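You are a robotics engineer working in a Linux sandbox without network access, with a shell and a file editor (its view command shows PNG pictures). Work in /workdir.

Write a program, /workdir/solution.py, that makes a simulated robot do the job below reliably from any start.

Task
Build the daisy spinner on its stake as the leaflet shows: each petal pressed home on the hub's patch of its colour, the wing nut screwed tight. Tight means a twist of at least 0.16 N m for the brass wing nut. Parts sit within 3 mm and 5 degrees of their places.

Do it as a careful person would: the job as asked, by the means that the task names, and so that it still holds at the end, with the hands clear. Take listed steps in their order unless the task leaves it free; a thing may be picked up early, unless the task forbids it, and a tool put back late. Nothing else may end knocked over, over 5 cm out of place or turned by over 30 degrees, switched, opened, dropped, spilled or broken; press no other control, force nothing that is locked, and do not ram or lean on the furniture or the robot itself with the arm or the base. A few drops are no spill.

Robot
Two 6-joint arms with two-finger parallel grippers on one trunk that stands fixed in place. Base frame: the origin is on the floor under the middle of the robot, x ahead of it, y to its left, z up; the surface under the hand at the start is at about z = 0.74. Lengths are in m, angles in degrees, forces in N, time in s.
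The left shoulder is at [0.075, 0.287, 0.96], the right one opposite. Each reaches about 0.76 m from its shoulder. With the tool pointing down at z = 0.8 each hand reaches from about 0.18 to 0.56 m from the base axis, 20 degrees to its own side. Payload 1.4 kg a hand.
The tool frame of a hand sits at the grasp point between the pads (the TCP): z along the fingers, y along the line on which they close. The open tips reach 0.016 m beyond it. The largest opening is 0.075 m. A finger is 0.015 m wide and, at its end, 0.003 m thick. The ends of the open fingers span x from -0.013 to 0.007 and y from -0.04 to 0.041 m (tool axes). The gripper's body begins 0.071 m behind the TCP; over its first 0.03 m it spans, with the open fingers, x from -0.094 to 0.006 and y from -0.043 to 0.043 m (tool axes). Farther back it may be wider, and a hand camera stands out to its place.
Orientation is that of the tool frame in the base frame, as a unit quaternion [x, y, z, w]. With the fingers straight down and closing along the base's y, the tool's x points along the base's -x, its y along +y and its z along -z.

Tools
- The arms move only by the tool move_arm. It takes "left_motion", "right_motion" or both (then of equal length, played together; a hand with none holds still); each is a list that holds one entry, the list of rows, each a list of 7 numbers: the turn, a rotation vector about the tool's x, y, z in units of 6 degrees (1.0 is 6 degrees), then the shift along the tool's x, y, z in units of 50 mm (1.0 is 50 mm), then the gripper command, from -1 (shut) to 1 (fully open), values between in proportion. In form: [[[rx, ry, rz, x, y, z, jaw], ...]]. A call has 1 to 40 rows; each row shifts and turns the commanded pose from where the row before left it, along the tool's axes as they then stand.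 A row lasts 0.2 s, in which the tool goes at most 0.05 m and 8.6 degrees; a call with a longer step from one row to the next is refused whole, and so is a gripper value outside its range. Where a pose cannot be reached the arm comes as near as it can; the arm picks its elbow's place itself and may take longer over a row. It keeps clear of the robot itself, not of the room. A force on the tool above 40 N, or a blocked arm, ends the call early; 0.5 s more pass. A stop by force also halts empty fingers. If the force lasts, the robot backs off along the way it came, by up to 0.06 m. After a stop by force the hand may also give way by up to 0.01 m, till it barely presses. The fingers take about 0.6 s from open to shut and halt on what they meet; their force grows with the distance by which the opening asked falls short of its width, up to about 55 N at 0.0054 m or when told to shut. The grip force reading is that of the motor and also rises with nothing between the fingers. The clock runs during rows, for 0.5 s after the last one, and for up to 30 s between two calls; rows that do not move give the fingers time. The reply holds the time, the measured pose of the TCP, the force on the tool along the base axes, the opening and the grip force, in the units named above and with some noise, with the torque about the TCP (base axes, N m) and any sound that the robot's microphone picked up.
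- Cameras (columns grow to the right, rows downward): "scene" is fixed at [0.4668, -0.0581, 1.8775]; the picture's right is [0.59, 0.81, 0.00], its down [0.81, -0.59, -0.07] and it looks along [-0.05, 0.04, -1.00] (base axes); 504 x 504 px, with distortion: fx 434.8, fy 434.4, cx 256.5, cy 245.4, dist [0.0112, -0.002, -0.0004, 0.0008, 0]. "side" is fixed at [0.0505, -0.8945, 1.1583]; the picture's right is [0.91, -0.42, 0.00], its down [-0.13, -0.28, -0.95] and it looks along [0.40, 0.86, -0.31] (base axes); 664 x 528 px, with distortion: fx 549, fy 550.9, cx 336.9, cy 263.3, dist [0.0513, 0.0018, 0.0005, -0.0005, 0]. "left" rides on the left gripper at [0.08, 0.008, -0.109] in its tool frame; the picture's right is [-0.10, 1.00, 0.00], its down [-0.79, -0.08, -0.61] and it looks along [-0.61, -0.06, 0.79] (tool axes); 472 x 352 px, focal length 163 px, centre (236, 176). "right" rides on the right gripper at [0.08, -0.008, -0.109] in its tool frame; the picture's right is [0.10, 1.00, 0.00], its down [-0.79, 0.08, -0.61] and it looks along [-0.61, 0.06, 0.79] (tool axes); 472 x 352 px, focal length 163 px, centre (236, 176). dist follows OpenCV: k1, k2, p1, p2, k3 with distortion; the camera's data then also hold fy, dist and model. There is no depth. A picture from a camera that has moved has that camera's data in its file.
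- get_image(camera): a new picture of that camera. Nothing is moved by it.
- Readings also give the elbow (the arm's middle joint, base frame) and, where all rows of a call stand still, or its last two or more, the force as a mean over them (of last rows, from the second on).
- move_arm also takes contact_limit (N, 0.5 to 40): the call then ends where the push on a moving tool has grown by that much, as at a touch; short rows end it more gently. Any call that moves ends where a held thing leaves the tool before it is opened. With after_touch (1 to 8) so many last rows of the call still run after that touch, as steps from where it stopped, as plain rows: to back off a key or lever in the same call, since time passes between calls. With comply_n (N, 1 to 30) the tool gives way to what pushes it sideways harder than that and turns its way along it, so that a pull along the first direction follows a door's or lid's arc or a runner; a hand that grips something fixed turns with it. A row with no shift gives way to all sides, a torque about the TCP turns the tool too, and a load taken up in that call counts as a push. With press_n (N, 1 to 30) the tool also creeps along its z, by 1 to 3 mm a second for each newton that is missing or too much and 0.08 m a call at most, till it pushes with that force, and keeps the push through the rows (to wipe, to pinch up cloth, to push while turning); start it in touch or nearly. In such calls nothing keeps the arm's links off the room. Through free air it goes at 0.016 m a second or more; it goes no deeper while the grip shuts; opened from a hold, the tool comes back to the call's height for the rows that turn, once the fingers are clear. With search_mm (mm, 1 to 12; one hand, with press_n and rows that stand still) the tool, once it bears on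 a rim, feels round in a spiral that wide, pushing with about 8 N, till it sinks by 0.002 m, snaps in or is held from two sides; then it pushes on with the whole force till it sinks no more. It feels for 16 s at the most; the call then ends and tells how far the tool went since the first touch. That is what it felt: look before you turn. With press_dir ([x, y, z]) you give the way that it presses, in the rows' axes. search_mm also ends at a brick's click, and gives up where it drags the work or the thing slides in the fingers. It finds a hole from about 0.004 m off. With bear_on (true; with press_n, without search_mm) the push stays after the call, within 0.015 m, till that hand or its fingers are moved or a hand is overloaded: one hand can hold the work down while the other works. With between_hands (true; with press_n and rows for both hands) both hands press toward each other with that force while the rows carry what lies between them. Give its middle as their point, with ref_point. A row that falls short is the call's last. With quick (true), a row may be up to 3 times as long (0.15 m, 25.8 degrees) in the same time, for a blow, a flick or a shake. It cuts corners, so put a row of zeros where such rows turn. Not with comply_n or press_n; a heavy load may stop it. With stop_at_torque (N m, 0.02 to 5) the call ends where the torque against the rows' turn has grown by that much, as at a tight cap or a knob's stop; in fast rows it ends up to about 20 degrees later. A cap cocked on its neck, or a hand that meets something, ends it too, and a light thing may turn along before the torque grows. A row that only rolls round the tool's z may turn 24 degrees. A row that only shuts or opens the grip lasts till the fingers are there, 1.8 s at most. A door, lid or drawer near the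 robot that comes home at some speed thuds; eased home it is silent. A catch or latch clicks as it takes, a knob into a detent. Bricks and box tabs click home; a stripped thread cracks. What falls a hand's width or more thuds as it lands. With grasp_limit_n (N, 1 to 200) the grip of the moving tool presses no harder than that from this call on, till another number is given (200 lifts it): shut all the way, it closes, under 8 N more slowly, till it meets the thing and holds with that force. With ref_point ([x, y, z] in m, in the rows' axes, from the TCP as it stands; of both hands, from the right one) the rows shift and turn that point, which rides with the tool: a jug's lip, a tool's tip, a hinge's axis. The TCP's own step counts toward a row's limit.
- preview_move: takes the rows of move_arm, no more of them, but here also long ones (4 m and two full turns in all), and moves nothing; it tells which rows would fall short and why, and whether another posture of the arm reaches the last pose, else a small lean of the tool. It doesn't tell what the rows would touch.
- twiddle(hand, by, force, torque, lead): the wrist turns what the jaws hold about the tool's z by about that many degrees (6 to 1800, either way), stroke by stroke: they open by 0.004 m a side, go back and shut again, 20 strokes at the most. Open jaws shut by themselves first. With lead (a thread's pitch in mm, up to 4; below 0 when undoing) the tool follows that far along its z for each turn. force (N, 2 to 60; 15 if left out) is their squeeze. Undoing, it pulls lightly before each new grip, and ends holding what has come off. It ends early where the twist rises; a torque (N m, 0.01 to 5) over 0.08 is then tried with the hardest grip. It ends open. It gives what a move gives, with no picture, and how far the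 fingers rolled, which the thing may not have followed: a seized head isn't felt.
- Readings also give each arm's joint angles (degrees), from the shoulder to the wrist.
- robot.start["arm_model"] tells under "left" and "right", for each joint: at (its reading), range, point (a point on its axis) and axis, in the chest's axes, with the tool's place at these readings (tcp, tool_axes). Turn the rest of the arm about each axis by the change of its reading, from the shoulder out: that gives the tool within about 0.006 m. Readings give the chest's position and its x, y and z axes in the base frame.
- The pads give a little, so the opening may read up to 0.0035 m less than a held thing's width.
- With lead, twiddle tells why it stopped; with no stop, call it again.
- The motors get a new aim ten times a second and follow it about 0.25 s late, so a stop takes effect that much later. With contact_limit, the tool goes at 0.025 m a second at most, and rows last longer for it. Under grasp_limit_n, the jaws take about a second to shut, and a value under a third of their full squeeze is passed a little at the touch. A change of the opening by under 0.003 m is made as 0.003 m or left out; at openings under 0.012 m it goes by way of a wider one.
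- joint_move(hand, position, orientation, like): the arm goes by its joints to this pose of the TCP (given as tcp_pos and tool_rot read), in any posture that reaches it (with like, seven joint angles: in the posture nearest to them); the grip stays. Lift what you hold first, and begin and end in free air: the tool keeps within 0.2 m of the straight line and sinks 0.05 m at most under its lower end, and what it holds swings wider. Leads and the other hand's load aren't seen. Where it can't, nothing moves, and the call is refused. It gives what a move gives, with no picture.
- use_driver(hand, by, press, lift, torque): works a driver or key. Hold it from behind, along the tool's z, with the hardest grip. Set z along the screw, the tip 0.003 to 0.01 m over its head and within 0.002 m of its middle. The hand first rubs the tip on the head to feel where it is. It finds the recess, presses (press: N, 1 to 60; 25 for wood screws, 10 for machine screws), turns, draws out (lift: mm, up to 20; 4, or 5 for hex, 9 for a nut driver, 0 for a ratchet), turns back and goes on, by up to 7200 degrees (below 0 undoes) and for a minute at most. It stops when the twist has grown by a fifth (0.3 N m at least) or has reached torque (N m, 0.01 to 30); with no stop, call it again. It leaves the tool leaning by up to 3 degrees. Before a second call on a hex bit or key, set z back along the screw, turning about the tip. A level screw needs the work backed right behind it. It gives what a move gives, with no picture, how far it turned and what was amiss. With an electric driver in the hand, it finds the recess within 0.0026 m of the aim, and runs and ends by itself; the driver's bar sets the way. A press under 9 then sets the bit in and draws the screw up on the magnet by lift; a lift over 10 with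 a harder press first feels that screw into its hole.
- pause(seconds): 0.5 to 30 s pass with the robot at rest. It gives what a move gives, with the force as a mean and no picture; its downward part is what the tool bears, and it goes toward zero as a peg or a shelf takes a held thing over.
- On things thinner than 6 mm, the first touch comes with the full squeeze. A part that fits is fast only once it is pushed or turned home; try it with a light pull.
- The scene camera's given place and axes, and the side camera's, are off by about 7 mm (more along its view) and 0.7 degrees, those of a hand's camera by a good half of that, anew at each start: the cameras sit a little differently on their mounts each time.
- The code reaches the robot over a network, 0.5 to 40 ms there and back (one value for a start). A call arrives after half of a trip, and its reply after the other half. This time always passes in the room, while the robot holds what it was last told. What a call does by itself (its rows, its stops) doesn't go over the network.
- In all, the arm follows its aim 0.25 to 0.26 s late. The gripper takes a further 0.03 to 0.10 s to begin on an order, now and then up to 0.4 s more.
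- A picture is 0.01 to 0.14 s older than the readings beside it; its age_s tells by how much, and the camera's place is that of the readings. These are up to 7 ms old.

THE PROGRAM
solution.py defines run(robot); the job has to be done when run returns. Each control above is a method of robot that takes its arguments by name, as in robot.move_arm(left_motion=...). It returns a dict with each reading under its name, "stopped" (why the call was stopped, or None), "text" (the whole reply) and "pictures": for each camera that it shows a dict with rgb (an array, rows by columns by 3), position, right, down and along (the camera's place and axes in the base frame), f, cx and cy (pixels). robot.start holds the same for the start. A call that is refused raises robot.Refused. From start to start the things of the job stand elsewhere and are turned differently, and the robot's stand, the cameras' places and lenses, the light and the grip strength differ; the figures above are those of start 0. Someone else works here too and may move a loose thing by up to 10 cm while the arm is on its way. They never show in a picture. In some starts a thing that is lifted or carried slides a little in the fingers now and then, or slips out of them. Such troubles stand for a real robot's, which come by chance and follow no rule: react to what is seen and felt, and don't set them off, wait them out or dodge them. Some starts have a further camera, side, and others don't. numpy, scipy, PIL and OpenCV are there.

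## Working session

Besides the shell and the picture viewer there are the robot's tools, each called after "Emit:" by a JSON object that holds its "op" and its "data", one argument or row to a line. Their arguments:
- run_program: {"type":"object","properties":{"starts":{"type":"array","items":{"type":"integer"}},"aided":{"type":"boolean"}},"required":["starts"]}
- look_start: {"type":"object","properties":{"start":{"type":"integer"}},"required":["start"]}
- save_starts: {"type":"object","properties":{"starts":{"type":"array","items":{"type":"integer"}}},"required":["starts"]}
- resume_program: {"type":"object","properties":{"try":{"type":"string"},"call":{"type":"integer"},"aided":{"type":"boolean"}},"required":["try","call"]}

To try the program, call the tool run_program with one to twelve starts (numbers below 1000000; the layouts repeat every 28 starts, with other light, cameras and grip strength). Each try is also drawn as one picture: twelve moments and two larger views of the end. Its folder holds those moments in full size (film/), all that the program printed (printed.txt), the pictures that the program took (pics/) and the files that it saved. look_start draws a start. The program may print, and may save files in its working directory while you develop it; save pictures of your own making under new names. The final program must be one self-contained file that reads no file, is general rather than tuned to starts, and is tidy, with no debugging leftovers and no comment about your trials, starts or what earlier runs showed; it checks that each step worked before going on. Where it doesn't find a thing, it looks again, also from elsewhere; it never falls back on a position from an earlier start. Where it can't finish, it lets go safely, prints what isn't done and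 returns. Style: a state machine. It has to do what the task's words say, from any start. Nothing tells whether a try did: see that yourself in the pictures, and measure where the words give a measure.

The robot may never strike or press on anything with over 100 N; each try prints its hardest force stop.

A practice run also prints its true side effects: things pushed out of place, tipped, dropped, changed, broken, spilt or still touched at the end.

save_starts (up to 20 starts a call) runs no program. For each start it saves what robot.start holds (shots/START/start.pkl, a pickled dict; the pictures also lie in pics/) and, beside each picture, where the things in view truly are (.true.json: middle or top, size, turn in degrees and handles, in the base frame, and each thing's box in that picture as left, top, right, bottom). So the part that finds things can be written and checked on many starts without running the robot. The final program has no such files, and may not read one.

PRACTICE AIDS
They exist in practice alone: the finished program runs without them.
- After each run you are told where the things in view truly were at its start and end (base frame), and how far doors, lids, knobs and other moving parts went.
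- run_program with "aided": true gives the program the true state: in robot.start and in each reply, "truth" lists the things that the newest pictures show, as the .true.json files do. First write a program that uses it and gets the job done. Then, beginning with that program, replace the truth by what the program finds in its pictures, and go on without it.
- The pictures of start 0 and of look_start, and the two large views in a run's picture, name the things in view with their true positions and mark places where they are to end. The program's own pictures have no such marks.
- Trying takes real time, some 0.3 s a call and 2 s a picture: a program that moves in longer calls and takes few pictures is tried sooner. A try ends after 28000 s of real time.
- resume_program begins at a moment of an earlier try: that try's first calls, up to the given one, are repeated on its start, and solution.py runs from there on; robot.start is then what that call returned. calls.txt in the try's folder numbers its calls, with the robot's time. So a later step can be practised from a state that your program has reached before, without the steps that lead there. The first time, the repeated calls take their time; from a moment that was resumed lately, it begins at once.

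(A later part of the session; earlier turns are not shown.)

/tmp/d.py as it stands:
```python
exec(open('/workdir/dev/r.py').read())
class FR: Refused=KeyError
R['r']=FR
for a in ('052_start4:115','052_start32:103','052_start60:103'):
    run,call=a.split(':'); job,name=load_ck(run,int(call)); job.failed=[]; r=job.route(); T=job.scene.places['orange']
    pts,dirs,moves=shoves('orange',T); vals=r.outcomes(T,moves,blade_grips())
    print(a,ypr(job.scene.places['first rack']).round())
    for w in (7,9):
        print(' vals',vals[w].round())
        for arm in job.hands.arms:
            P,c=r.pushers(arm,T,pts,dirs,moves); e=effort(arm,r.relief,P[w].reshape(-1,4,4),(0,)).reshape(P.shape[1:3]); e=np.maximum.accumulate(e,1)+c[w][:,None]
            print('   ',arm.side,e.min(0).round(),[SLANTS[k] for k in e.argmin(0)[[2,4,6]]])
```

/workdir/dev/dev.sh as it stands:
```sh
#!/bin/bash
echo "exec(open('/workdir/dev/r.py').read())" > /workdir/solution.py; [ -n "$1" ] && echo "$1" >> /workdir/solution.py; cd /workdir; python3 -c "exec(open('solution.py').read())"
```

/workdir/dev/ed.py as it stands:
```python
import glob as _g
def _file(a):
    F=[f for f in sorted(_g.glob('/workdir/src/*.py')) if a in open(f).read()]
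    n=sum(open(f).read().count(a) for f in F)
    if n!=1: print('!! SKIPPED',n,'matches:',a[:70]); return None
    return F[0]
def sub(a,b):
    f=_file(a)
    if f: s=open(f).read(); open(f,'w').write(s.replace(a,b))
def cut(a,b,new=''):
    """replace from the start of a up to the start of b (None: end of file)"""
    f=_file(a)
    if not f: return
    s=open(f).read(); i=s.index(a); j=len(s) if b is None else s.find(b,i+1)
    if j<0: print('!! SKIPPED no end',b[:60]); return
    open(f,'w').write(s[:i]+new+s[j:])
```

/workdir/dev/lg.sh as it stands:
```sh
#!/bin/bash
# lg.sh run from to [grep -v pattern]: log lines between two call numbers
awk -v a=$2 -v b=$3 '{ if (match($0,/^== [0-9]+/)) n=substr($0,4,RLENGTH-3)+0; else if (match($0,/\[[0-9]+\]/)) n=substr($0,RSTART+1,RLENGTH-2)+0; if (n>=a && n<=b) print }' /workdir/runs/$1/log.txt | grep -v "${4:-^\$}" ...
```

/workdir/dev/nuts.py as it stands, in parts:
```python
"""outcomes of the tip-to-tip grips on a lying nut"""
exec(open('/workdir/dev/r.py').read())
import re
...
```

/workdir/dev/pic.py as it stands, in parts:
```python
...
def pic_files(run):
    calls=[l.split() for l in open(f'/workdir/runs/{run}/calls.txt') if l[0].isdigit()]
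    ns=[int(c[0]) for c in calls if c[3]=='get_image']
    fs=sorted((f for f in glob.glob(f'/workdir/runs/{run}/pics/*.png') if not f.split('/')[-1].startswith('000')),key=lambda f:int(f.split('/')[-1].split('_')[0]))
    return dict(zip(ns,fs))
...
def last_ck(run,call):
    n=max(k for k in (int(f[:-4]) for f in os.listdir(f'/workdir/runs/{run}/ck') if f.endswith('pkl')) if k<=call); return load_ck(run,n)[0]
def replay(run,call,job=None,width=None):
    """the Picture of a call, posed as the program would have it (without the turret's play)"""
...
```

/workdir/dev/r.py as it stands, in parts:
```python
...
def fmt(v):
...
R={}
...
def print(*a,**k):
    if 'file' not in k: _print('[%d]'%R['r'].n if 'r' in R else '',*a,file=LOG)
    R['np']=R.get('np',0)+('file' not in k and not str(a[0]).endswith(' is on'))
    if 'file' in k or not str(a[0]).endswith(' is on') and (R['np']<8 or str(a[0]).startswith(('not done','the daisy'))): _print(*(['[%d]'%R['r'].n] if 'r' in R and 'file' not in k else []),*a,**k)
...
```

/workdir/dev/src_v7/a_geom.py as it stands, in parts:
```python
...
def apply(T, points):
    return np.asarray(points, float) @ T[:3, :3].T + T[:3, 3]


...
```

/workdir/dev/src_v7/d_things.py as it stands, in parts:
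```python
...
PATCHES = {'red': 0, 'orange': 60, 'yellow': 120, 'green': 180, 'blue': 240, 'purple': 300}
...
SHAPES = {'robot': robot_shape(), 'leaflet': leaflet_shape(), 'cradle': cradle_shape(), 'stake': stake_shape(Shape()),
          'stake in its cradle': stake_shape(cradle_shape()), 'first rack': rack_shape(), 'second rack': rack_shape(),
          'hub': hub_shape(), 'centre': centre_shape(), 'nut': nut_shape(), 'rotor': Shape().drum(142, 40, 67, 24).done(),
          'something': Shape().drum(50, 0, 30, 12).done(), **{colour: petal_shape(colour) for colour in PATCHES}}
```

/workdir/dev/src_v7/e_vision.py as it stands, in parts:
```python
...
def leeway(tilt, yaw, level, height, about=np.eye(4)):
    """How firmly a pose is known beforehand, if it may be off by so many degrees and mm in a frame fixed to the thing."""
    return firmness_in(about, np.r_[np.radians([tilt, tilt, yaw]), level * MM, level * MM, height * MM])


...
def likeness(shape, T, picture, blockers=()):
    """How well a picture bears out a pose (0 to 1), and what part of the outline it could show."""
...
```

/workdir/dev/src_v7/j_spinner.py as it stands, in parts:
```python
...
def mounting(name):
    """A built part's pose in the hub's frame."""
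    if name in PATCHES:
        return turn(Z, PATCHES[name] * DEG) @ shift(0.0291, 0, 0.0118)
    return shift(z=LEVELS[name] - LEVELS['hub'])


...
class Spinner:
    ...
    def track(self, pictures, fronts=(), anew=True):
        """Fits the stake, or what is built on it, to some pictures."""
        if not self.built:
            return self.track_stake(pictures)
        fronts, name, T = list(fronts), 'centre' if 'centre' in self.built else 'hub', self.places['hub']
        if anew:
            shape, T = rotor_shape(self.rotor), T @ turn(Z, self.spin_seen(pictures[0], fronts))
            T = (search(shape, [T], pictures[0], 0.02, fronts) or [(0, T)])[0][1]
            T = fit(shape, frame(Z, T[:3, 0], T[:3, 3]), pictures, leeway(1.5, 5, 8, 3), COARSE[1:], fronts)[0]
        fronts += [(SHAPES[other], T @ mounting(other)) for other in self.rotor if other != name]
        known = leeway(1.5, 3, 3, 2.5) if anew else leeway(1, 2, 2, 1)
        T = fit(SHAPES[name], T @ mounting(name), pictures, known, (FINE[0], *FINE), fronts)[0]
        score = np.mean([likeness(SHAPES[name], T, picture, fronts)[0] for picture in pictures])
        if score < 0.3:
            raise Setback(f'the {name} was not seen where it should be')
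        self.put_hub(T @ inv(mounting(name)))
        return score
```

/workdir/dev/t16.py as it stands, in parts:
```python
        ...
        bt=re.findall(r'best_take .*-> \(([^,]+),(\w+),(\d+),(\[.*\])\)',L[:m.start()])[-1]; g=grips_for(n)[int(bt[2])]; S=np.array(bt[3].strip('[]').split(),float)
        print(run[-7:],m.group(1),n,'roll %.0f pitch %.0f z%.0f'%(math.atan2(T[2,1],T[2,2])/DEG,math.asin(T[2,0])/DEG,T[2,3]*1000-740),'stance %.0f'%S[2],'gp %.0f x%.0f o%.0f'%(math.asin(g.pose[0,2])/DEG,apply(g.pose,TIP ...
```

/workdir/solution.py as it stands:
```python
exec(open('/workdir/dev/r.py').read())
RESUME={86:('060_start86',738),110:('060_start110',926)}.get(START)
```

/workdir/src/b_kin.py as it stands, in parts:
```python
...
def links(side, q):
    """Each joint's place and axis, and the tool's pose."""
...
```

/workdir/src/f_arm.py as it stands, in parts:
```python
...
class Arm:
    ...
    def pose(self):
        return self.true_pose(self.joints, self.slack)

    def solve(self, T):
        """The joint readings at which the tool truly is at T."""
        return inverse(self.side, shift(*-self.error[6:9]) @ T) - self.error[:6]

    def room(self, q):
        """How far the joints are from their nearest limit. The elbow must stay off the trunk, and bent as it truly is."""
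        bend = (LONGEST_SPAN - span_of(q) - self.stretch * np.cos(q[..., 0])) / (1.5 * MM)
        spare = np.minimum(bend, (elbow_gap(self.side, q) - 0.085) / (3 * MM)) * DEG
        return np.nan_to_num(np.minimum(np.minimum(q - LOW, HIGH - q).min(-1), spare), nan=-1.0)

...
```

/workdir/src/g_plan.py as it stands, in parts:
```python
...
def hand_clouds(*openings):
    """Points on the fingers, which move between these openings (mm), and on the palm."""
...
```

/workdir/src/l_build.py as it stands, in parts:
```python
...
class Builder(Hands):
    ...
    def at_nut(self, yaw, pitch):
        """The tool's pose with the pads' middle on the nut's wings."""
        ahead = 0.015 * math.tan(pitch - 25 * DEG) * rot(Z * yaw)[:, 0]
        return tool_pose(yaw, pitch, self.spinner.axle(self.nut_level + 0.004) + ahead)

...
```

```bash
cd /workdir; W=170 dev/lg.sh 062_start110 926 1140 "update \|calibrate\|choose\|search\|grip 0.06" | head -110
```

```text
== 926 t0 cpu1 run_nut nut right
 [931] track True -> 0.8337 [-3.3 -0.2 0.4 539.1 55. 779.1]
 [931] see_nut -> 0.6929 [-136.9 0. 0. 539. 54.8 826.8]
[934] run_nut: the centre was not seen where it should be
== 934 t1173 cpu2 recover nut left
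== 941 t1185 cpu3 run_nut nut None
 [944] track True -> 0.8044 [-3.4 -0.4 0.6 540.8 53.6 779.9]
 [944] see_nut -> 0.6062 [-139.4 0. 0. 540.5 53.3 827.6]
 [947] track False -> 0.6795 [-3.4 -0.7 1.3 538.9 53.3 778.7]
 [947] see_nut -> 0.6968 [-136.6 0. 0. 538.4 52.5 826.4]
 [949] settle x2 miss [-0.5 -0.4 2.9] F[-1. 1. 1.]
 [950] grip 0 25 -> None w15.9
 [952] release_nut 0.7137 -> 2.296 
== 952 t1208 cpu4 run_nut nut left
 [954] track False -> 0.4927 [-3.4 -0.1 0.5 539.1 54.8 778.9]
 [954] see_nut -> 0.7041 [85.5 0. 0. 539. 54.4 826.1]
 [956] settle x2 miss [-1. 0.3 -2.6] F[2. -1. -1.]
 [957] grip 0 25 -> None w44.8
 [959] release_nut -0.04328 -> 1.523 
== 959 t1221 cpu4 run_nut nut left
 [961] track False -> 0.5441 [-3.4 -1.5 0.1 537.4 54.6 778. ]
 [961] see_nut -> 0.6353 [-1.1 0. 0. 536.5 54.6 824.9]
 [962] settle x1 miss [1.4 0.4 0.5] F[1. -0. 1.]
 [963] grip 0 25 -> None w15.7
 [965] release_nut 0.1904 -> 1.793 
== 965 t1234 cpu4 run_nut nut left
 [967] track False -> 0.3878 [-3.4 -1.5 0.6 538.2 54.7 779.3]
 [967] see_nut -> 0.7069 [-104.2 0. 0. 537.2 54.4 825.9]
 [971] settle x4 miss [0.3 0.4 0.4] F[1. -0. -0.]
 [972] grip 0 25 -> None w44.8
 [974] release_nut -0.2137 -> 1.358 
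== 974 t1247 cpu4 run_nut nut left
 [976] track False -> 0.6164 [-3.4 -1.5 0.7 536.4 55.4 778. ]
 [976] see_nut -> 0.6779 [174.1 0. 0. 535.4 55. 824.3]
 [979] settle x3 miss [-0.1 -0.6 -0.2] F[1. -1. -1.]
 [980] grip 0 25 -> None w15.7
 [982] release_nut 0.1062 -> 1.722 
== 982 t1262 cpu4 run_nut nut left
 [984] track False -> 0.3944 [-3.3 -2.1 1.3 537.6 55.7 778.9]
 [984] see_nut -> 0.7202 [76.1 0. 0. 536.2 55. 824.9]
 [985] settle x1 miss [0.8 1. 1.2] F[-1. 1. -0.]
 [986] grip 0 25 -> None w44.8
 ! [988] stopped in row 1 (left hand): the force on the tool passed its limit at 40 N (the readings are from after the stop); the commanded pose is now the measured one N
 [989] release_nut -0.2073 -> 1.377 
== 989 t1274 cpu4 run_nut nut left
 [991] track False -> 0.5678 [-3.4 -2.2 1.3 536.4 56. 778.2]
 [991] see_nut -> 0.5073 [-1. 0. 0. 535. 55.3 823.9]
 [994] settle x3 miss [0.1 0.2 -0.4] F[-1. 1. -0.]
 [995] grip 0 25 -> None w15.1
 [997] release_nut 0.1917 -> 1.821 
== 997 t1289 cpu4 run_nut nut left
 [999] track False -> 0.5431 [-3.3 -1.4 0.2 538.1 55.8 779. ]
 [999] see_nut -> 0.7857 [-114.2 0. 0. 537.2 55.7 824.3]
 [1001] settle x2 miss [-1.4 -0.1 -1.3] F[-0. 0. 1.]
 [1002] grip 0 25 -> None w44.8
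 [1004] release_nut -0.3872 -> 1.214 
== 1004 t1301 cpu4 run_nut nut left
 [1006] track False -> 0.6278 [-3.1 -0.9 0.3 538.9 55.6 778.2]
 [1006] see_nut -> 0.6551 [175.2 0. 0. 538.3 55.4 823.3]
 [1007] settle x1 miss [0.1 0.1 1.4] F[-0. 0. -0.]
 [1008] grip 0 25 -> None w15.7
 [1010] release_nut 0.1254 -> 1.729 
== 1010 t1314 cpu4 run_nut nut left
 [1012] track False -> 0.5514 [-3.1 -0.6 -0. 540.9 55.2 778.5]
 [1012] see_nut -> 0.7723 [71.5 0. 0. 540.5 55.2 823.3]
 [1013] settle x1 miss [-0.2 -1.3 0. ] F[-0. -0. 2.]
 [1014] grip 0 25 -> None w44.6
 [1016] release_nut -0.2887 -> 1.3 
== 1016 t1325 cpu5 run_nut nut left
 [1018] track False -> 0.6638 [-3. -1.8 -0.2 538.4 55.1 777.5]
 [1018] see_nut -> 0.625 [-4.9 0. 0. 537.3 55.3 821.9]
 [1020] settle x2 miss [-0.5 0.4 -0. ] F[2. -0. 0.]
 [1021] grip 0 25 -> None w15.7
 [1023] release_nut 0.1236 -> 1.753 
== 1023 t1340 cpu5 run_nut nut left
 [1025] track False -> 0.6613 [-3.2 -1.9 -0.3 540.6 55.8 778.2]
 [1025] see_nut -> 0.7657 [-108.6 0. 0. 539.5 56.1 822.3]
 [1026] settle x1 miss [0.3 -0.6 0.1] F[-1. 0. 1.]
 [1027] grip 0 25 -> None w44.6
 [1029] release_nut -0.2892 -> 1.308 
== 1029 t1350 cpu5 run_nut nut left
 [1031] track False -> 0.7205 [-3.1 -1.8 -0.1 539.5 54.8 777.5]
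 [1031] see_nut -> 0.6209 [174. 0. 0. 538.5 54.9 821.4]
 [1032] settle x1 miss [-1. -0.5 -2.3] F[2. -1. -0.]
 [1033] grip 0 25 -> None w15.7
 [1035] release_nut 0.1048 -> 1.724 
== 1035 t1363 cpu5 run_nut nut left
 [1037] track False -> 0.5773 [-3.1 -1.5 -1. 541.6 55.1 778.2]
 [1037] see_nut -> 0.8209 [74.3 0. 0. 540.7 55.7 821.7]
 [1040] settle x3 miss [0. -0.2 -0.8] F[-1. 0. -1.]
 [1041] grip 0 25 -> None w44.8
 [1043] release_nut -0.2387 -> 1.349 
== 1043 t1375 cpu5 run_nut nut left
 [1045] track False -> 0.7203 [-3.2 -1.5 -0.4 541.1 55.4 777.7]
 [1045] see_nut -> 0.6315 [-7.3 0. 0. 540.2 55.7 821. ]
 [1047] settle x2 miss [-0.7 -0.3 -0.8] F[0. -1. 1.]
 [1048] grip 0 25 -> None w15.7
 [1050] release_nut 0.08181 -> 1.666 
== 1050 t1388 cpu5 run_nut nut left
 [1052] track False -> 0.5963 [-3.2 -1.4 -0.1 542.7 55.9 778.3]
 [1052] see_nut -> 0.8298 [-107.4 0. 0. 541.8 56. 821.2]
 [1053] settle x1 miss [0.1 -0.9 0.8] F[2. -1. -0.]
 [1054] grip 0 25 -> None w44.8
 [1056] release_nut -0.2679 -> 1.316 
== 1056 t1399 cpu5 run_nut nut left
 [1058] track False -> 0.6678 [-3.1 -1.1 0.1 541.3 54.5 777.7]
 [1058] see_nut -> 0.6542 [172.5 0. 0. 540.6 54.5 820.4]
 [1059] settle x1 miss [-0.7 0. -2. ] F[1. -2. -0.]
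 [1060] grip 0 25 -> None w15.7
 [1062] release_nut 0.07861 -> 1.65 
```

```bash
cd /workdir && ls runs/062_start110/pics | head -5; awk '{printf "%s ", $1}' runs/062_start110/ck/pics.txt; echo; cat dev/pic.py | head -40; cat dev/sh.py; W=170 dev/lg.sh 062_start110 1062 1140 "update \|calibrate\|choose\|search\|grip 0.06\|settle" | head -50
```

```text
1002_left.json
1002_left.png
1005_left.json
1005_left.png
1012_left.json
931 934 944 947 954 961 967 976 984 991 999 1006 1012 1018 1025 1031 1037 1045 1052 1058 1064 1071 1079 1082 1088 1094 1100 1106 1113 1118 1120 
"""pictures of a run by call number"""
def pic_files(run):
    calls=[l.split() for l in open(f'/workdir/runs/{run}/calls.txt') if l[0].isdigit()]
    ns=[int(c[0]) for c in calls if c[3]=='get_image']
    fs=sorted((f for f in glob.glob(f'/workdir/runs/{run}/pics/*.png') if not f.split('/')[-1].startswith('000')),key=lambda f:int(f.split('/')[-1].split('_')[0]))
    return dict(zip(ns,fs))
def show(run,calls,cols=3,sc=1,box=None):
    F=pic_files(run); ims=[]
    for n in calls:
        im=np.array(Image.open(F[n]).convert('RGB')); im=im[box[1]:box[3],box[0]:box[2]] if box else im
        im=cv2.resize(im,None,fx=sc,fy=sc,interpolation=cv2.INTER_CUBIC); cv2.putText(im,str(n),(4,16),0,0.5,(255,255,0),1); ims.append(im)
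    tile(ims,min(cols,len(ims)))
def last_ck(run,call):
    n=max(k for k in (int(f[:-4]) for f in os.listdir(f'/workdir/runs/{run}/ck') if f.endswith('pkl')) if k<=call); return load_ck(run,n)[0]
def replay(run,call,job=None,width=None):
    """the Picture of a call, posed as the program would have it (without the turret's play)"""
    f=pic_files(run)[call]; d=from_file(f)
    if 'scene' in f: return Picture(d,camera_pose(d))
    job=job or last_ck(run,call); arm=[a for a in job.hands.arms if a.side in f.split('/')[-1]][0]
    meta=f'/workdir/runs/{run}/ck/pics.txt'; M={int(l.split()[0]):np.array(l.split()[1:],float) for l in open(meta)} if os.path.exists(meta) else {}
    if call in M: width,P=M[call][0],M[call][1:].reshape(4,4)
    else: P=arm.true_pose(inverse(arm.side,camera_pose(d)@inv(MOUNTS[arm.side])),0)@arm.mount
    p=Picture(d,P,[(hand_shape_seen(arm.width if width is None else width),inv(arm.mount))],arm.table_colour); p.tool=P@inv(arm.mount); return p
exec(open('/workdir/dev/h.py').read()); exec(open('/workdir/dev/pic.py').read())
a=sys.argv; show(a[1],eval('['+a[2]+']'),int(a[3]) if len(a)>3 else 3,float(a[4]) if len(a)>4 else 1,eval(a[5]) if len(a)>5 else None)
 [1062] release_nut 0.07861 -> 1.65 
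== 1062 t1412 cpu5 run_nut nut left
 [1064] track False -> 0.6011 [-3.1 -0.9 -0.5 542.1 55.2 777.8]
 [1064] see_nut -> 0.8007 [75.5 0. 0. 541.5 55.5 820.2]
 [1067] grip 0 25 -> None w44.6
 [1069] release_nut -0.2184 -> 1.359 
== 1069 t1424 cpu5 run_nut nut left
[1071] run_nut: the centre was not seen where it should be
== 1071 t1427 cpu5 recover nut left
== 1076 t1436 cpu6 run_nut nut None
 [1079] track True -> 0.7604 [44.8 0.9 0.4 528.3 53. 777.1]
 [1079] see_nut -> 0.6207 [-7. 0. 0. 528.9 53.3 819.2]
 [1082] track False -> 0.7566 [44.8 0. 1. 528. 53.3 778.1]
 [1082] see_nut -> 0.7783 [-8.5 0. 0. 528.5 52.9 820.1]
 [1084] grip 0 25 -> None w44.8
 [1086] release_nut 1.458 -> 1.79 
== 1086 t1456 cpu7 run_nut nut right
 [1088] track False -> 0.7016 [44.8 -0.3 1.1 528.1 53.5 777.5]
 [1088] see_nut -> 0.7712 [-109.6 0. 0. 528.5 52.9 819.3]
 [1090] grip 0 25 -> None w15.7
 [1092] release_nut 1.438 -> 1.77 
== 1092 t1468 cpu7 run_nut nut right
 [1094] track False -> 0.7705 [44.9 -0.8 0.8 528.9 53.8 777.3]
 [1094] see_nut -> 0.8053 [150.1 0. 0. 528.9 53.1 818.7]
 [1096] grip 0 25 -> None w44.6
 [1098] release_nut 1.084 -> 1.412 
== 1098 t1479 cpu7 run_nut nut right
 [1100] track False -> 0.7266 [44.9 -0.7 1.4 528.4 54. 777.8]
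 [1100] see_nut -> 0.75 [67.1 0. 0. 528.7 53.1 818.9]
 [1102] grip 0 25 -> None w15.7
 [1104] release_nut 1.38 -> 1.715 
== 1104 t1492 cpu7 run_nut nut right
 [1106] track False -> 0.7742 [45. -0.9 1.1 528.2 53.4 777.4]
 [1106] see_nut -> 0.7627 [-31.7 0. 0. 528.3 52.6 818.1]
 [1109] grip 0 25 -> None w44.8
 [1111] release_nut 1.053 -> 1.376 
== 1111 t1503 cpu7 run_nut nut right
 [1113] track False -> 0.7593 [45.1 -0.9 1.5 527.9 53.6 777.5]
 [1113] see_nut -> 0.7236 [-110.9 0. 0. 528.2 52.5 818. ]
 [1115] grip 0 25 -> None w15.7
 ! [1116] stopped in row 3 (right hand): the torque grew by the amount asked; the commanded pose is now the measured one None []
 [1117] release_nut 1.416 -> 0.1411 
== 1117 t1513 cpu7 tighten nut right
 [1118] track False -> 0.7299 [45.1 -0.9 1.7 525.6 52.5 777.7]
 [1118] see_nut -> 0.7455 [-122.7 0. 0. 525.9 51.3 818.1]
 [1120] track False -> 0.7327 [45.2 -1.3 0.7 524.4 52.8 778.4]
 [1120] see_nut -> 0.722 [-123.3 0. 0. 524.1 51.9 818.9]
 ! [1125] stopped in row 1 (right hand): the held thing left the tool; the commanded pose is now the measured one None []
 [1126] grip 0 30 -> None w25.1
 [1130] release_nut -0.02715 -> 0.1241 
```

```bash
cd /workdir && head -3 runs/062_start110/calls.txt; python3 - <<'P'
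exec(open('/workdir/dev/h.py').read()); exec(open('/workdir/dev/pic.py').read())
F=pic_files('062_start110'); print(list(F)[-35:])
P
```

```text
1 0.1 s get_image
2 1.2 s joint_move
3 1.2 s get_image
[1, 3, 5, 8, 11, 14, 17, 20, 23, 26, 31, 34, 37, 40, 43, 46, 49, 52, 55, 58, 60, 62, 65, 68, 75, 78, 81, 83, 85, 88, 91, 94, 101, 104]
```

```bash
cd /workdir && sed -i 's/    return dict(zip(ns,fs))/    return dict(zip(ns[-len(fs):],fs))/' dev/pic.py && python3 - <<'P'
exec(open('/workdir/dev/h.py').read()); exec(open('/workdir/dev/pic.py').read())
F=pic_files('062_start110'); print(list(F))
P
python3 dev/sh.py 062_start110 934,947,984,1058,1064,1071 3 1.1
```

```text
[931, 934, 941, 944, 947, 954, 961, 967, 976, 984, 991, 999, 1006, 1012, 1018, 1025, 1031, 1037, 1045, 1052, 1058, 1064, 1071, 1076, 1079, 1082, 1088, 1094, 1100, 1106, 1113, 1118, 1120, 1135]
```

View /workdir/view/a.png

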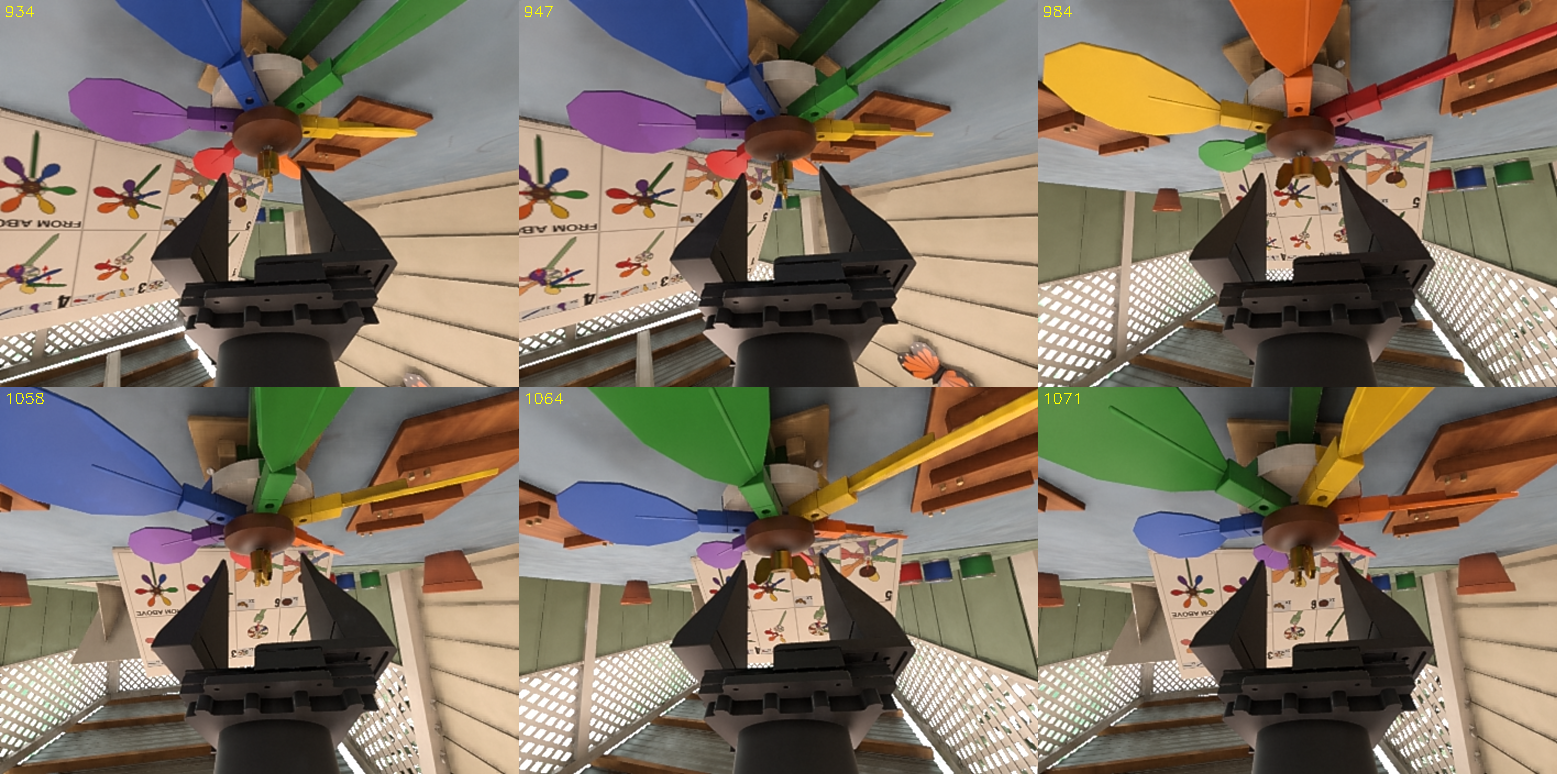

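```bash
cd /workdir && cat > /tmp/e6.py <<'P'
exec(open('/workdir/dev/ed.py').read())
sub('''        fronts += [(SHAPES[other], T @ mounting(other)) for other in self.rotor if other != name]
        known = leeway(1.5, 3, 3, 2.5) if anew else leeway(1, 2, 2, 1)
        T = fit(SHAPES[name], T @ mounting(name), pictures, known, (FINE[0], *FINE), fronts)[0]
        score = np.mean([likeness(SHAPES[name], T, picture, fronts)[0] for picture in pictures])
        if score < 0.3:
''','''        hiding = fronts + [(SHAPES[other], T @ mounting(other)) for other in self.rotor if other != name]
        known = leeway(1.5, 3, 3, 2.5) if anew else leeway(1, 2, 2, 1)
        T = fit(SHAPES[name], T @ mounting(name), pictures, known, (FINE[0], *FINE), hiding)[0]
        score = np.mean([likeness(SHAPES[name], T, picture, hiding)[0] for picture in pictures])
        if score < 0.4 and not anew:
            return self.track(pictures, fronts)
        if score < 0.3:
''')
P
python3 /tmp/e6.py; python3 - <<'P'
exec(open('/workdir/dev/r.py').read())
class FR: Refused=KeyError
R['r']=FR
for c in (934,967,984,1071):
    job=last_ck('062_start110',c); p=replay('062_start110',c,job)
    try: s=job.spinner.track([p],[(SHAPES['nut'],job.scene.places['nut'])],False); print(c,round(s,2),fmt(job.scene.places['hub']))
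    except Setback as e: print(c,e)
P
```

```text
934 0.73 [ -3.4   0.7   1.5 532.5  58.9 771.7]
967 0.59 [ 64.6  -0.4  -0.8 542.9  54.9 777.6]
984 0.64 [106.4   0.2  -0.8 542.5  55.3 777.4]
1071 0.69 [ 45.3  -0.7  -0.5 529.2  55.9 777.7]
```

```bash
cd /workdir && sed -n 30,37p src/d_things.py; sed -n 86,111p src/d_things.py; python3 - <<'P'
exec(open('/workdir/dev/r.py').read())
class FR: Refused=KeyError
R['r']=FR
for c in (954,984,1064,1088):
    job=last_ck('062_start110',c); p=replay('062_start110',c,job); h=job.hands; arm=h.arm
    f,pa=hand_clouds(60); F=apply(p.tool,f); P=apply(p.tool,pa)
    print(c,arm.side,'pitch %.0f'%(h.nut_pitch/DEG),'range',np.degrees(job.plan[-2:]).round(),'level',round(h.nut_level,4),fmt(p.tool),'finger low',F[F[:,2].argmin()].round(3),'palm low',P[P[:,2].argmin()].round(3),'eye',p.pose[:3,3].round(3))
    print('  rotor top', max(apply(job.scene.places[n],SHAPES[n].hull)[:,2].max() for n in PATCHES).round(4), apply(job.scene.places['centre'],SHAPES['centre'].hull)[:,2].max().round(4))
    lo,hi=job.plan[-2:]
    for y in np.linspace(lo,hi,6):
        q=arm.solve(h.at_nut(y,h.nut_pitch)); pl,ax,T=links(arm.side,q); print('    ',round(y/DEG),np.degrees(q).round(),'room %.1f'%(arm.room(q)/DEG),'wrist',pl[3].round(3),pl[4].round(3))
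P
```

```text
def palm_shape(opening):
    """The hand without its fingers: rail, wrist and camera."""
    half = max(45, opening / MM / 2 + 26)
    shape = Shape().box(-95, 8, -half, half, -76, -62).box(-95, 8, -46, 46, -101, -76).drum(36, -200, -101, 8, (-44, 0))
    camera = Shape().box(-12.5, 12.5, -22, 22, -12.5, 12.5)
    return shape.box(-15, 80, -14, 14, -133, -121).add(camera, shift(0.093, 0, -0.127) @ turn(Y, -38 * DEG)).done()


    shape.patches.append((shape.corners[0], 'white'))
    for colour, angle in PATCHES.items():
        R = rot(Z * angle * DEG)
        shape.mark(rectangle(16.6, 42.8, -8, 8, 12) @ R.T, colour)
        for radius in (23.55, 34.6):
            shape.drum(2.5, 11.8, 19.6, 8, radius * R[:2, 0], paint='')
    return shape.done(2)


def petal_shape(colour):
    """The origin is under the root, between its two holes, and x points along the blade."""
    shape = Shape().box(-11.9, 33, -6.9, 6.9, 0, 11.5, colour)
    for x in (-5.5, 5.5):
        shape.mark(ring(2.87, 11.5, 10, (x, 0))).mark(ring(2.87, 0, 10, (x, 0)), normal=-Z)
    half = [(33.1, 7.4), (48.4, 17), (70.3, 23.55), (90.3, 22), (104.2, 13.1), (109.8, 0.8)]
    blade = np.array(half + [(x, -y) for x, y in half[::-1]])
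    faces = [apply(BLADE, np.column_stack([blade, np.full(len(blade), z)]) * MM) / MM for z in (-0.9, 0.9)]
    return shape.loft(*faces, paint=colour).done()


def centre_shape():
    """The origin is under its middle."""
    shape = Shape().loft(ring(28, 0, 40), ring(28, 9.5, 40), ring(16, 14.1, 40), ring(4, 15.8, 40), paint='brown')
    shape.mark(ring(4.15, 15.8, 12)).done()
    shape.creased |= abs(shape.points[:, 2] - 9.5 * MM) < 0.1 * MM
    return shape
954 left pitch 44 range [-95.  41.] level 0.0832 [-176.3   44.4 -179.9  533.6   51.5  841.3] finger low [0.54 0.08 0.83] palm low [0.39 0.06 0.85] eye [0.4  0.05 0.86]
  rotor top 0.812 0.8186
     -95 [-18.  64. -47.  67. -42.  71.] room 8.4 wrist [0.54 0.14 1.06] [0.55 0.14 0.99]
     -68 [-21.  47. -12.  28. -30.  37.] room 49.7 wrist [0.48 0.14 1.05] [0.51 0.13 0.98]
     -41 [-25.  41.   1.  12. -11.  10.] room 43.5 wrist [0.44 0.13 1.04] [0.48 0.11 0.98]
     -14 [-30.  41.   1.  12.  12. -13.] room 38.1 wrist [0.42 0.09 1.04] [0.46 0.07 0.98]
     14 [-34.  47. -12.  29.  31. -40.] room 35.9 wrist [0.43 0.05 1.05] [0.46 0.03 0.98]
     41 [-36.  65. -49.  69.  43. -74.] room 6.7 wrist [ 0.47 -0.    1.06] [ 0.48 -0.01  0.99]
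984 left pitch 44 range [-95.  41.] level 0.082 [ 167.6   45.  -179.6  534.1   55.2  845.7] finger low [0.55 0.09 0.83] palm low [0.4  0.11 0.86] eye [0.41 0.09 0.87]
  rotor top 0.8116 0.8179
     -95 [-18.  63. -44.  65. -42.  71.] room 10.9 wrist [0.54 0.14 1.06] [0.55 0.14 0.98]
     -68 [-20.  46. -10.  27. -30.  37.] room 49.6 wrist [0.48 0.15 1.05] [0.51 0.13 0.98]
     -41 [-25.  40.   2.  11. -11.  11.] room 43.3 wrist [0.43 0.13 1.04] [0.47 0.11 0.98]
     -14 [-30.  40.   2.  11.  12. -13.] room 38.0 wrist [0.42 0.1  1.04] [0.46 0.07 0.98]
     14 [-34.  46. -11.  28.  31. -40.] room 35.7 wrist [0.43 0.05 1.05] [0.46 0.03 0.98]
     41 [-36.  64. -45.  66.  43. -74.] room 9.6 wrist [ 0.47 -0.    1.06] [ 0.47 -0.01  0.98]
1064 left pitch 44 range [-95.  41.] level 0.0783 [169.8  44.3 179.8 534.7  56.9 837. ] finger low [0.54 0.02 0.82] palm low [0.39 0.06 0.85] eye [0.41 0.08 0.86]
  rotor top 0.8104 0.8176
     -95 [-18.  65. -48.  66. -42.  71.] room 7.9 wrist [0.55 0.14 1.05] [0.55 0.14 0.98]
     -68 [-20.  48. -12.  28. -31.  37.] room 49.5 wrist [0.48 0.14 1.04] [0.51 0.13 0.98]
     -41 [-24.  42.   1.  11. -11.  11.] room 44.2 wrist [0.44 0.13 1.03] [0.48 0.11 0.98]
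     -14 [-30.  42.   1.  11.  12. -13.] room 38.8 wrist [0.42 0.09 1.03] [0.46 0.07 0.98]
     14 [-34.  48. -12.  28.  31. -39.] room 36.6 wrist [0.43 0.05 1.04] [0.46 0.03 0.98]
     41 [-36.  66. -48.  67.  43. -73.] room 7.3 wrist [ 0.47 -0.    1.05] [ 0.48 -0.01  0.98]
1088 right pitch 44 range [-20.  92.] level 0.0777 [ -99.1   44.1 -179.7  527.9   46.6  837.2] finger low [0.5  0.06 0.82] palm low [ 0.48 -0.09  0.85] eye [ 0.52 -0.09  0.86]
  rotor top 0.8105 0.8179
     -20 [ 46.  63. -43.  49. -39.  54.] room 11.8 wrist [0.41 0.06 1.05] [0.43 0.08 0.99]
     3 [ 44.  51. -18.  22. -27.  28.] room 26.0 wrist [0.4  0.02 1.04] [0.43 0.05 0.98]
     25 [ 40.  46.  -8.  10. -10.   7.] room 28.7 wrist [ 0.4  -0.02  1.04] [0.43 0.02 0.98]
     48 [ 36.  46.  -8.   9.   9. -12.] room 33.4 wrist [ 0.42 -0.04  1.04] [ 0.46 -0.01  0.98]
     70 [ 32.  50. -17.  20.  26. -33.] room 39.2 wrist [ 0.45 -0.05  1.04] [ 0.49 -0.03  0.98]
     92 [ 30.  61. -40.  46.  38. -58.] room 14.2 wrist [ 0.49 -0.05  1.05] [ 0.52 -0.04  0.99]
```

```bash
cd /workdir && dev/dev.sh "RESUME=('060_start110',926)
STOP=lambda job,state: job.strokes>=5
_rel=Builder.release_nut
def rel(s,start):
    a=s.arm; log('END stroke',fmt(a.pose),'tip',(apply(a.pose,TIP*Z)-s.spinner.axle(0)).round(4),'F',a.force,'M',a.moment,np.degrees(a.joints).round(1)); a.look()
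    try: s.robot.get_image(camera='side')
    except Exception as e: log('no side'); s.robot.get_image(camera='scene')
    r=_rel(s,start); log('OPEN',fmt(a.pose),'tip',(apply(a.pose,TIP*Z)-s.spinner.axle(0)).round(4),'F',a.force); a.look(); return r
Builder.release_nut=rel"
```

```text
(no output)
```

Emit:
{"op": "resume_program", "data": {
  "try": "060_start110",
  "call": 926,
  "aided": true
}}

```text
start 110: the program ran to its end; ended at 1232 s after 48 calls; force stops 0; side effects: none; picture: runs/063_start110/film.png
truly, at the start (base frame, m): spinner hub middle [0.334, 0.346, 0.752], turned -122.0 degrees; daisy centre middle [0.637, -0.005, 0.748], turned -140.0 degrees; red petal middle [0.443, -0.116, 0.751], turned 131.0 degrees; orange petal middle [0.608, -0.076, 0.748], turned -100.0 degrees; yellow petal middle [0.309, -0.053, 0.748], turned -38.0 degrees; green petal middle [0.46, 0.272, 0.756], turned -80.0 degrees; blue petal middle [0.612, -0.251, 0.752], turned 153.0 degrees; purple petal middle [0.62, 0.347, 0.748], turned 74.0 degrees; brass wing nut middle [0.352, -0.204, 0.748], turned 52.0 degrees; right petal rack middle [0.488, -0.215, 0.754], turned -92.0 degrees; spinner stake middle [0.407, 0.05, 0.787], turned -90.0 degrees; left petal rack middle [0.546, 0.235, 0.754], turned 109.0 degrees
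truly, at the end (base frame, m): spinner hub middle [0.524, 0.051, 0.788], turned 85.0 degrees; daisy centre middle [0.524, 0.051, 0.808], turned 164.0 degrees; red petal middle [0.531, 0.129, 0.795], turned 85.0 degrees; orange petal middle [0.463, 0.099, 0.795], turned 81.0 degrees; yellow petal middle [0.454, 0.018, 0.795], turned 84.0 degrees; green petal middle [0.515, -0.027, 0.795], turned 84.0 degrees; blue petal middle [0.586, 0.005, 0.795], turned 84.0 degrees; purple petal middle [0.593, 0.084, 0.795], turned 84.0 degrees; brass wing nut middle [0.524, 0.051, 0.835], turned 11.0 degrees; spinner stake middle [0.406, 0.05, 0.787], turned -90.0 degrees; left petal rack middle [0.548, 0.235, 0.754], turned 109.0 degrees; daisy spinner leaflet middle [0.818, 0.017, 0.873], turned -94.0 degrees; right petal rack middle [0.488, -0.215, 0.754], turned -92.0 degrees
[974] run_nut: the centre was not seen where it should be
[974] not done: the wing nut is not tight
cpu 3 mem 139
```

```bash
cd /workdir && W=200 dev/lg.sh 063_start110 926 1140 "update \|calibrate\|choose\|search\|grip 0.06\|settle" | head -60; python3 - <<'P'
exec(open('/workdir/dev/h.py').read()); exec(open('/workdir/dev/pic.py').read())
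F=pic_files('063_start110'); print({k:v.split('_')[-1] for k,v in F.items()})
P
```

```text
== 926 t0 cpu0 run_nut nut right
 [931] track True -> 0.8307 [-3.4 -0.4 0.4 539.2 53.9 779.2]
 [931] see_nut -> 0.6713 [-137.1 0. 0. 539. 53.7 826.9]
 [934] track -> 0.7125 [-3. 1.4 2.1 528.7 61.1 768.5]
 [934] track False -> 0.7125 [-3. 1.4 2.1 528.7 61.1 768.5]
 [934] see_nut -> 0.6003 [-139. 0. 0. 529.6 59.7 816.1]
 [937] grip 0 25 -> None w16.2
END stroke [84.3 38.7 179.2 535.1 61. 835. ] tip [0. -0.01 0.09] F [2.6 -0.1 1.8] M [-0.05 0.23 0.06] [-19.4 63.4 -45.5 66.5 -36.8 70.6]
 [941] release_nut 0.7061 -> 2.376 
OPEN [84.7 38.5 -179.7 530.7 62.9 830.7] tip [0. -0.01 0.09] F [1.22 -0.42 0.86]
== 942 t1190 cpu2 run_nut nut left
 [944] track -> 0.7455 [10.1 -0.4 -0.7 530.7 55.2 776.9]
 [944] track False -> 0.7455 [10.1 -0.4 -0.7 530.7 55.2 776.9]
 [944] see_nut -> 0.7918 [87.6 0. 0. 530.4 55.6 824.1]
 [946] grip 0 25 -> None w44.6
END stroke [87. 36.4 -176.3 524.1 63.8 824.5] tip [-0.01 -0. 0.07] F [1.2 -0.2 -2.4] M [0.06 0.09 0.02] [-19.9 65.8 -48.5 71. -35.5 70.3]
 [950] release_nut -0.006955 -> 1.616 
OPEN [84. 37.8 179.7 536.1 59.1 831.1] tip [0. -0.01 0.08] F [3.13 -1.06 0.15]
== 951 t1202 cpu2 run_nut nut left
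 [953] track False -> 0.7395 [10.2 -0.8 -0.5 530.4 54.7 777.2]
 [953] see_nut -> 0.6825 [-5.6 0. 0. 529.8 54.9 824.1]
 [955] grip 0 25 -> None w15.7
END stroke [86.8 37. -176.6 523. 61.9 828. ] tip [-0.01 -0. 0.07] F [-1.1 1. -2.3] M [-0.02 -0.01 0.02] [-20. 64.8 -47.1 70.2 -36. 70.2]
 [959] release_nut 0.1113 -> 1.739 
OPEN [85. 37.9 -179.2 531.2 60.1 834.1] tip [0. -0. 0.08] F [1.76 -0.67 -0.09]
== 960 t1214 cpu2 run_nut nut left
 [962] track -> 0.6384 [44.1 -0.1 -0. 536.5 55. 777.4]
 [962] track False -> 0.6384 [44.1 -0.1 -0. 536.5 55. 777.4]
 [962] see_nut -> 0.8476 [-107.7 0. 0. 536.5 55. 823.9]
 [965] grip 0 25 -> None w44.8
END stroke [87.8 35.9 -174.8 525.7 65. 819.1] tip [-0.01 0. 0.06] F [0.6 -1.3 -1.9] M [0.06 0.03 -0.01] [-19.8 69.5 -54.6 75. -35.4 70.6]
 [969] release_nut -0.2744 -> 1.335 
OPEN [84.3 37.8 179.5 543.4 58.9 832. ] tip [0.01 -0.01 0.08] F [3.97 -0.98 -0.6 ]
== 970 t1227 cpu2 run_nut nut left
 [972] track -> 0.5097 [81.5 2.6 -1.8 555. 50.8 782. ]
 [972] track False -> 0.5097 [81.5 2.6 -1.8 555. 50.8 782. ]
 [972] see_nut -> 0.5451 [-158.9 0. 0. 554.1 52.6 828.3]
[974] run_nut: the centre was not seen where it should be
== 974 t1232 cpu3 recover nut left
== 974 t1232 cpu3 leave_nut nut left
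== 974 t1232 cpu3 put_away nut left
== 974 t1232 cpu3 put_away nut left
== 974 t1232 cpu3 lay_down nut left
== 974 t1232 cpu3 park nut left
[974] not done: the wing nut is not tight
{931: 'left.png', 934: 'left.png', 939: 'left.png', 940: 'side.png', 942: 'left.png', 944: 'left.png', 948: 'left.png', 949: 'side.png', 951: 'left.png', 953: 'left.png', 957: 'left.png', 958: 'side.png', 960: 'left.png', 962: 'left.png', 967: 'left.png', 968: 'side.png', 970: 'left.png', 972: 'left.png', 974: 'left.png'}
```

```bash
cd /workdir && python3 dev/sh.py 063_start110 953,957,960,962,967,970,972,974 4 0.85 && cp view/a.png view/b.png && python3 dev/sh.py 063_start110 940,958,968 3 2.4 "(300,150,540,330)"
```

```text
(no output)
```

View /workdir/view/b.png

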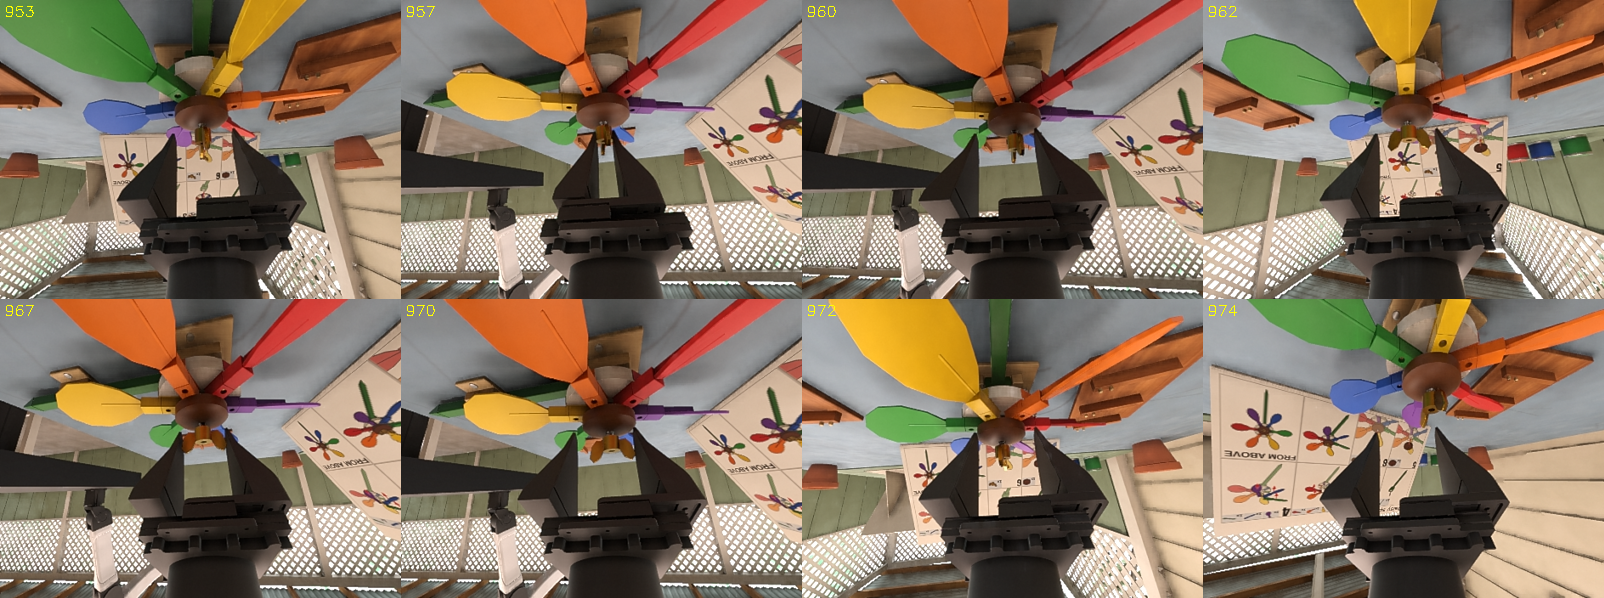

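View /workdir/view/a.png

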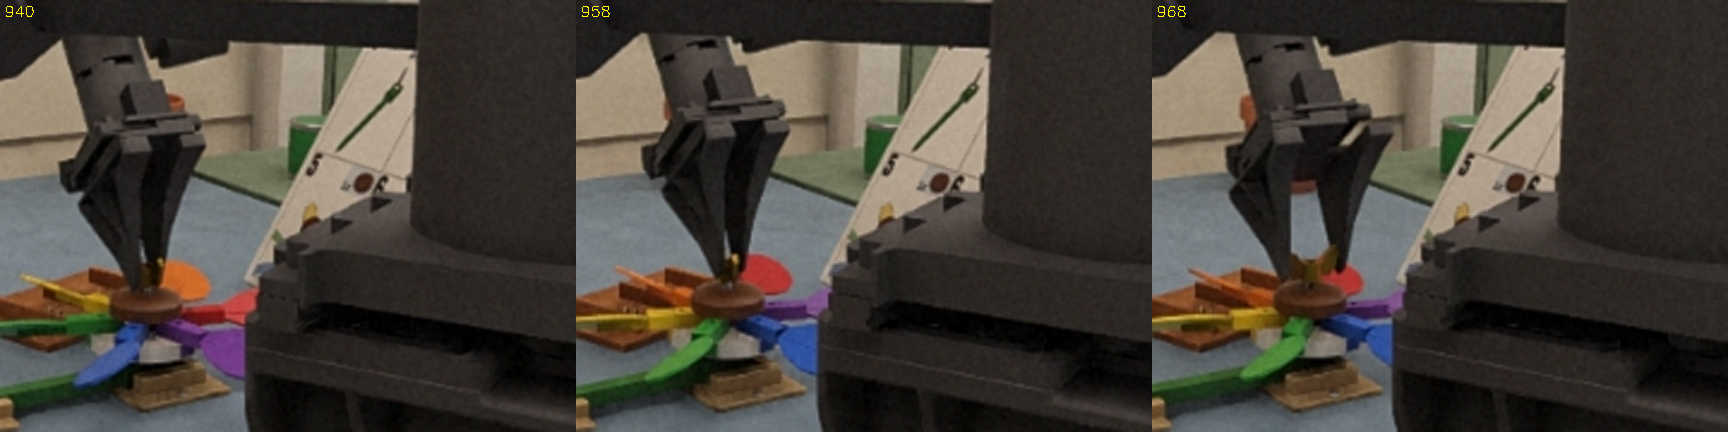

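```bash
cd /workdir && python3 - <<'P'
import glob,re,numpy as np
for f in sorted(glob.glob('/workdir/runs/04[2-9]_*/log.txt')+glob.glob('/workdir/runs/0[56]*_*/log.txt')):
    t=open(f).read(); S=np.array([[float(v) for v in m.split()] for m in re.findall(r'see_nut -> [\d.]+ \[(.*?)\]',t)])
    if len(S)<5: continue
    H=re.findall(r'track -> [\d.]+ \[(.*?)\]',t); h0=[float(v) for v in H[0].split()] if H else S[0]
    arms=re.findall(r'run_nut nut (\w+)',t); T=[float(v) for v in re.findall(r'release_nut \S+ -> (\S+)',t)]
    print(f.split('/')[3],'x0 %.0f %.0f'%(h0[3],h0[4]),'dx first %.0f last %.0f min %.0f max %.0f'%(S[0,3]-h0[3],S[-1,3]-h0[3],S[:,3].min()-h0[3],S[:,3].max()-h0[3]),'dy %.0f'%np.ptp(S[:,4]),'strokes',len(T),'turn %.0f'%np.degrees(sum(T)),arms[-1],'force' if 'passed its limit' in t else '')
P
```

```text
(no output)
```

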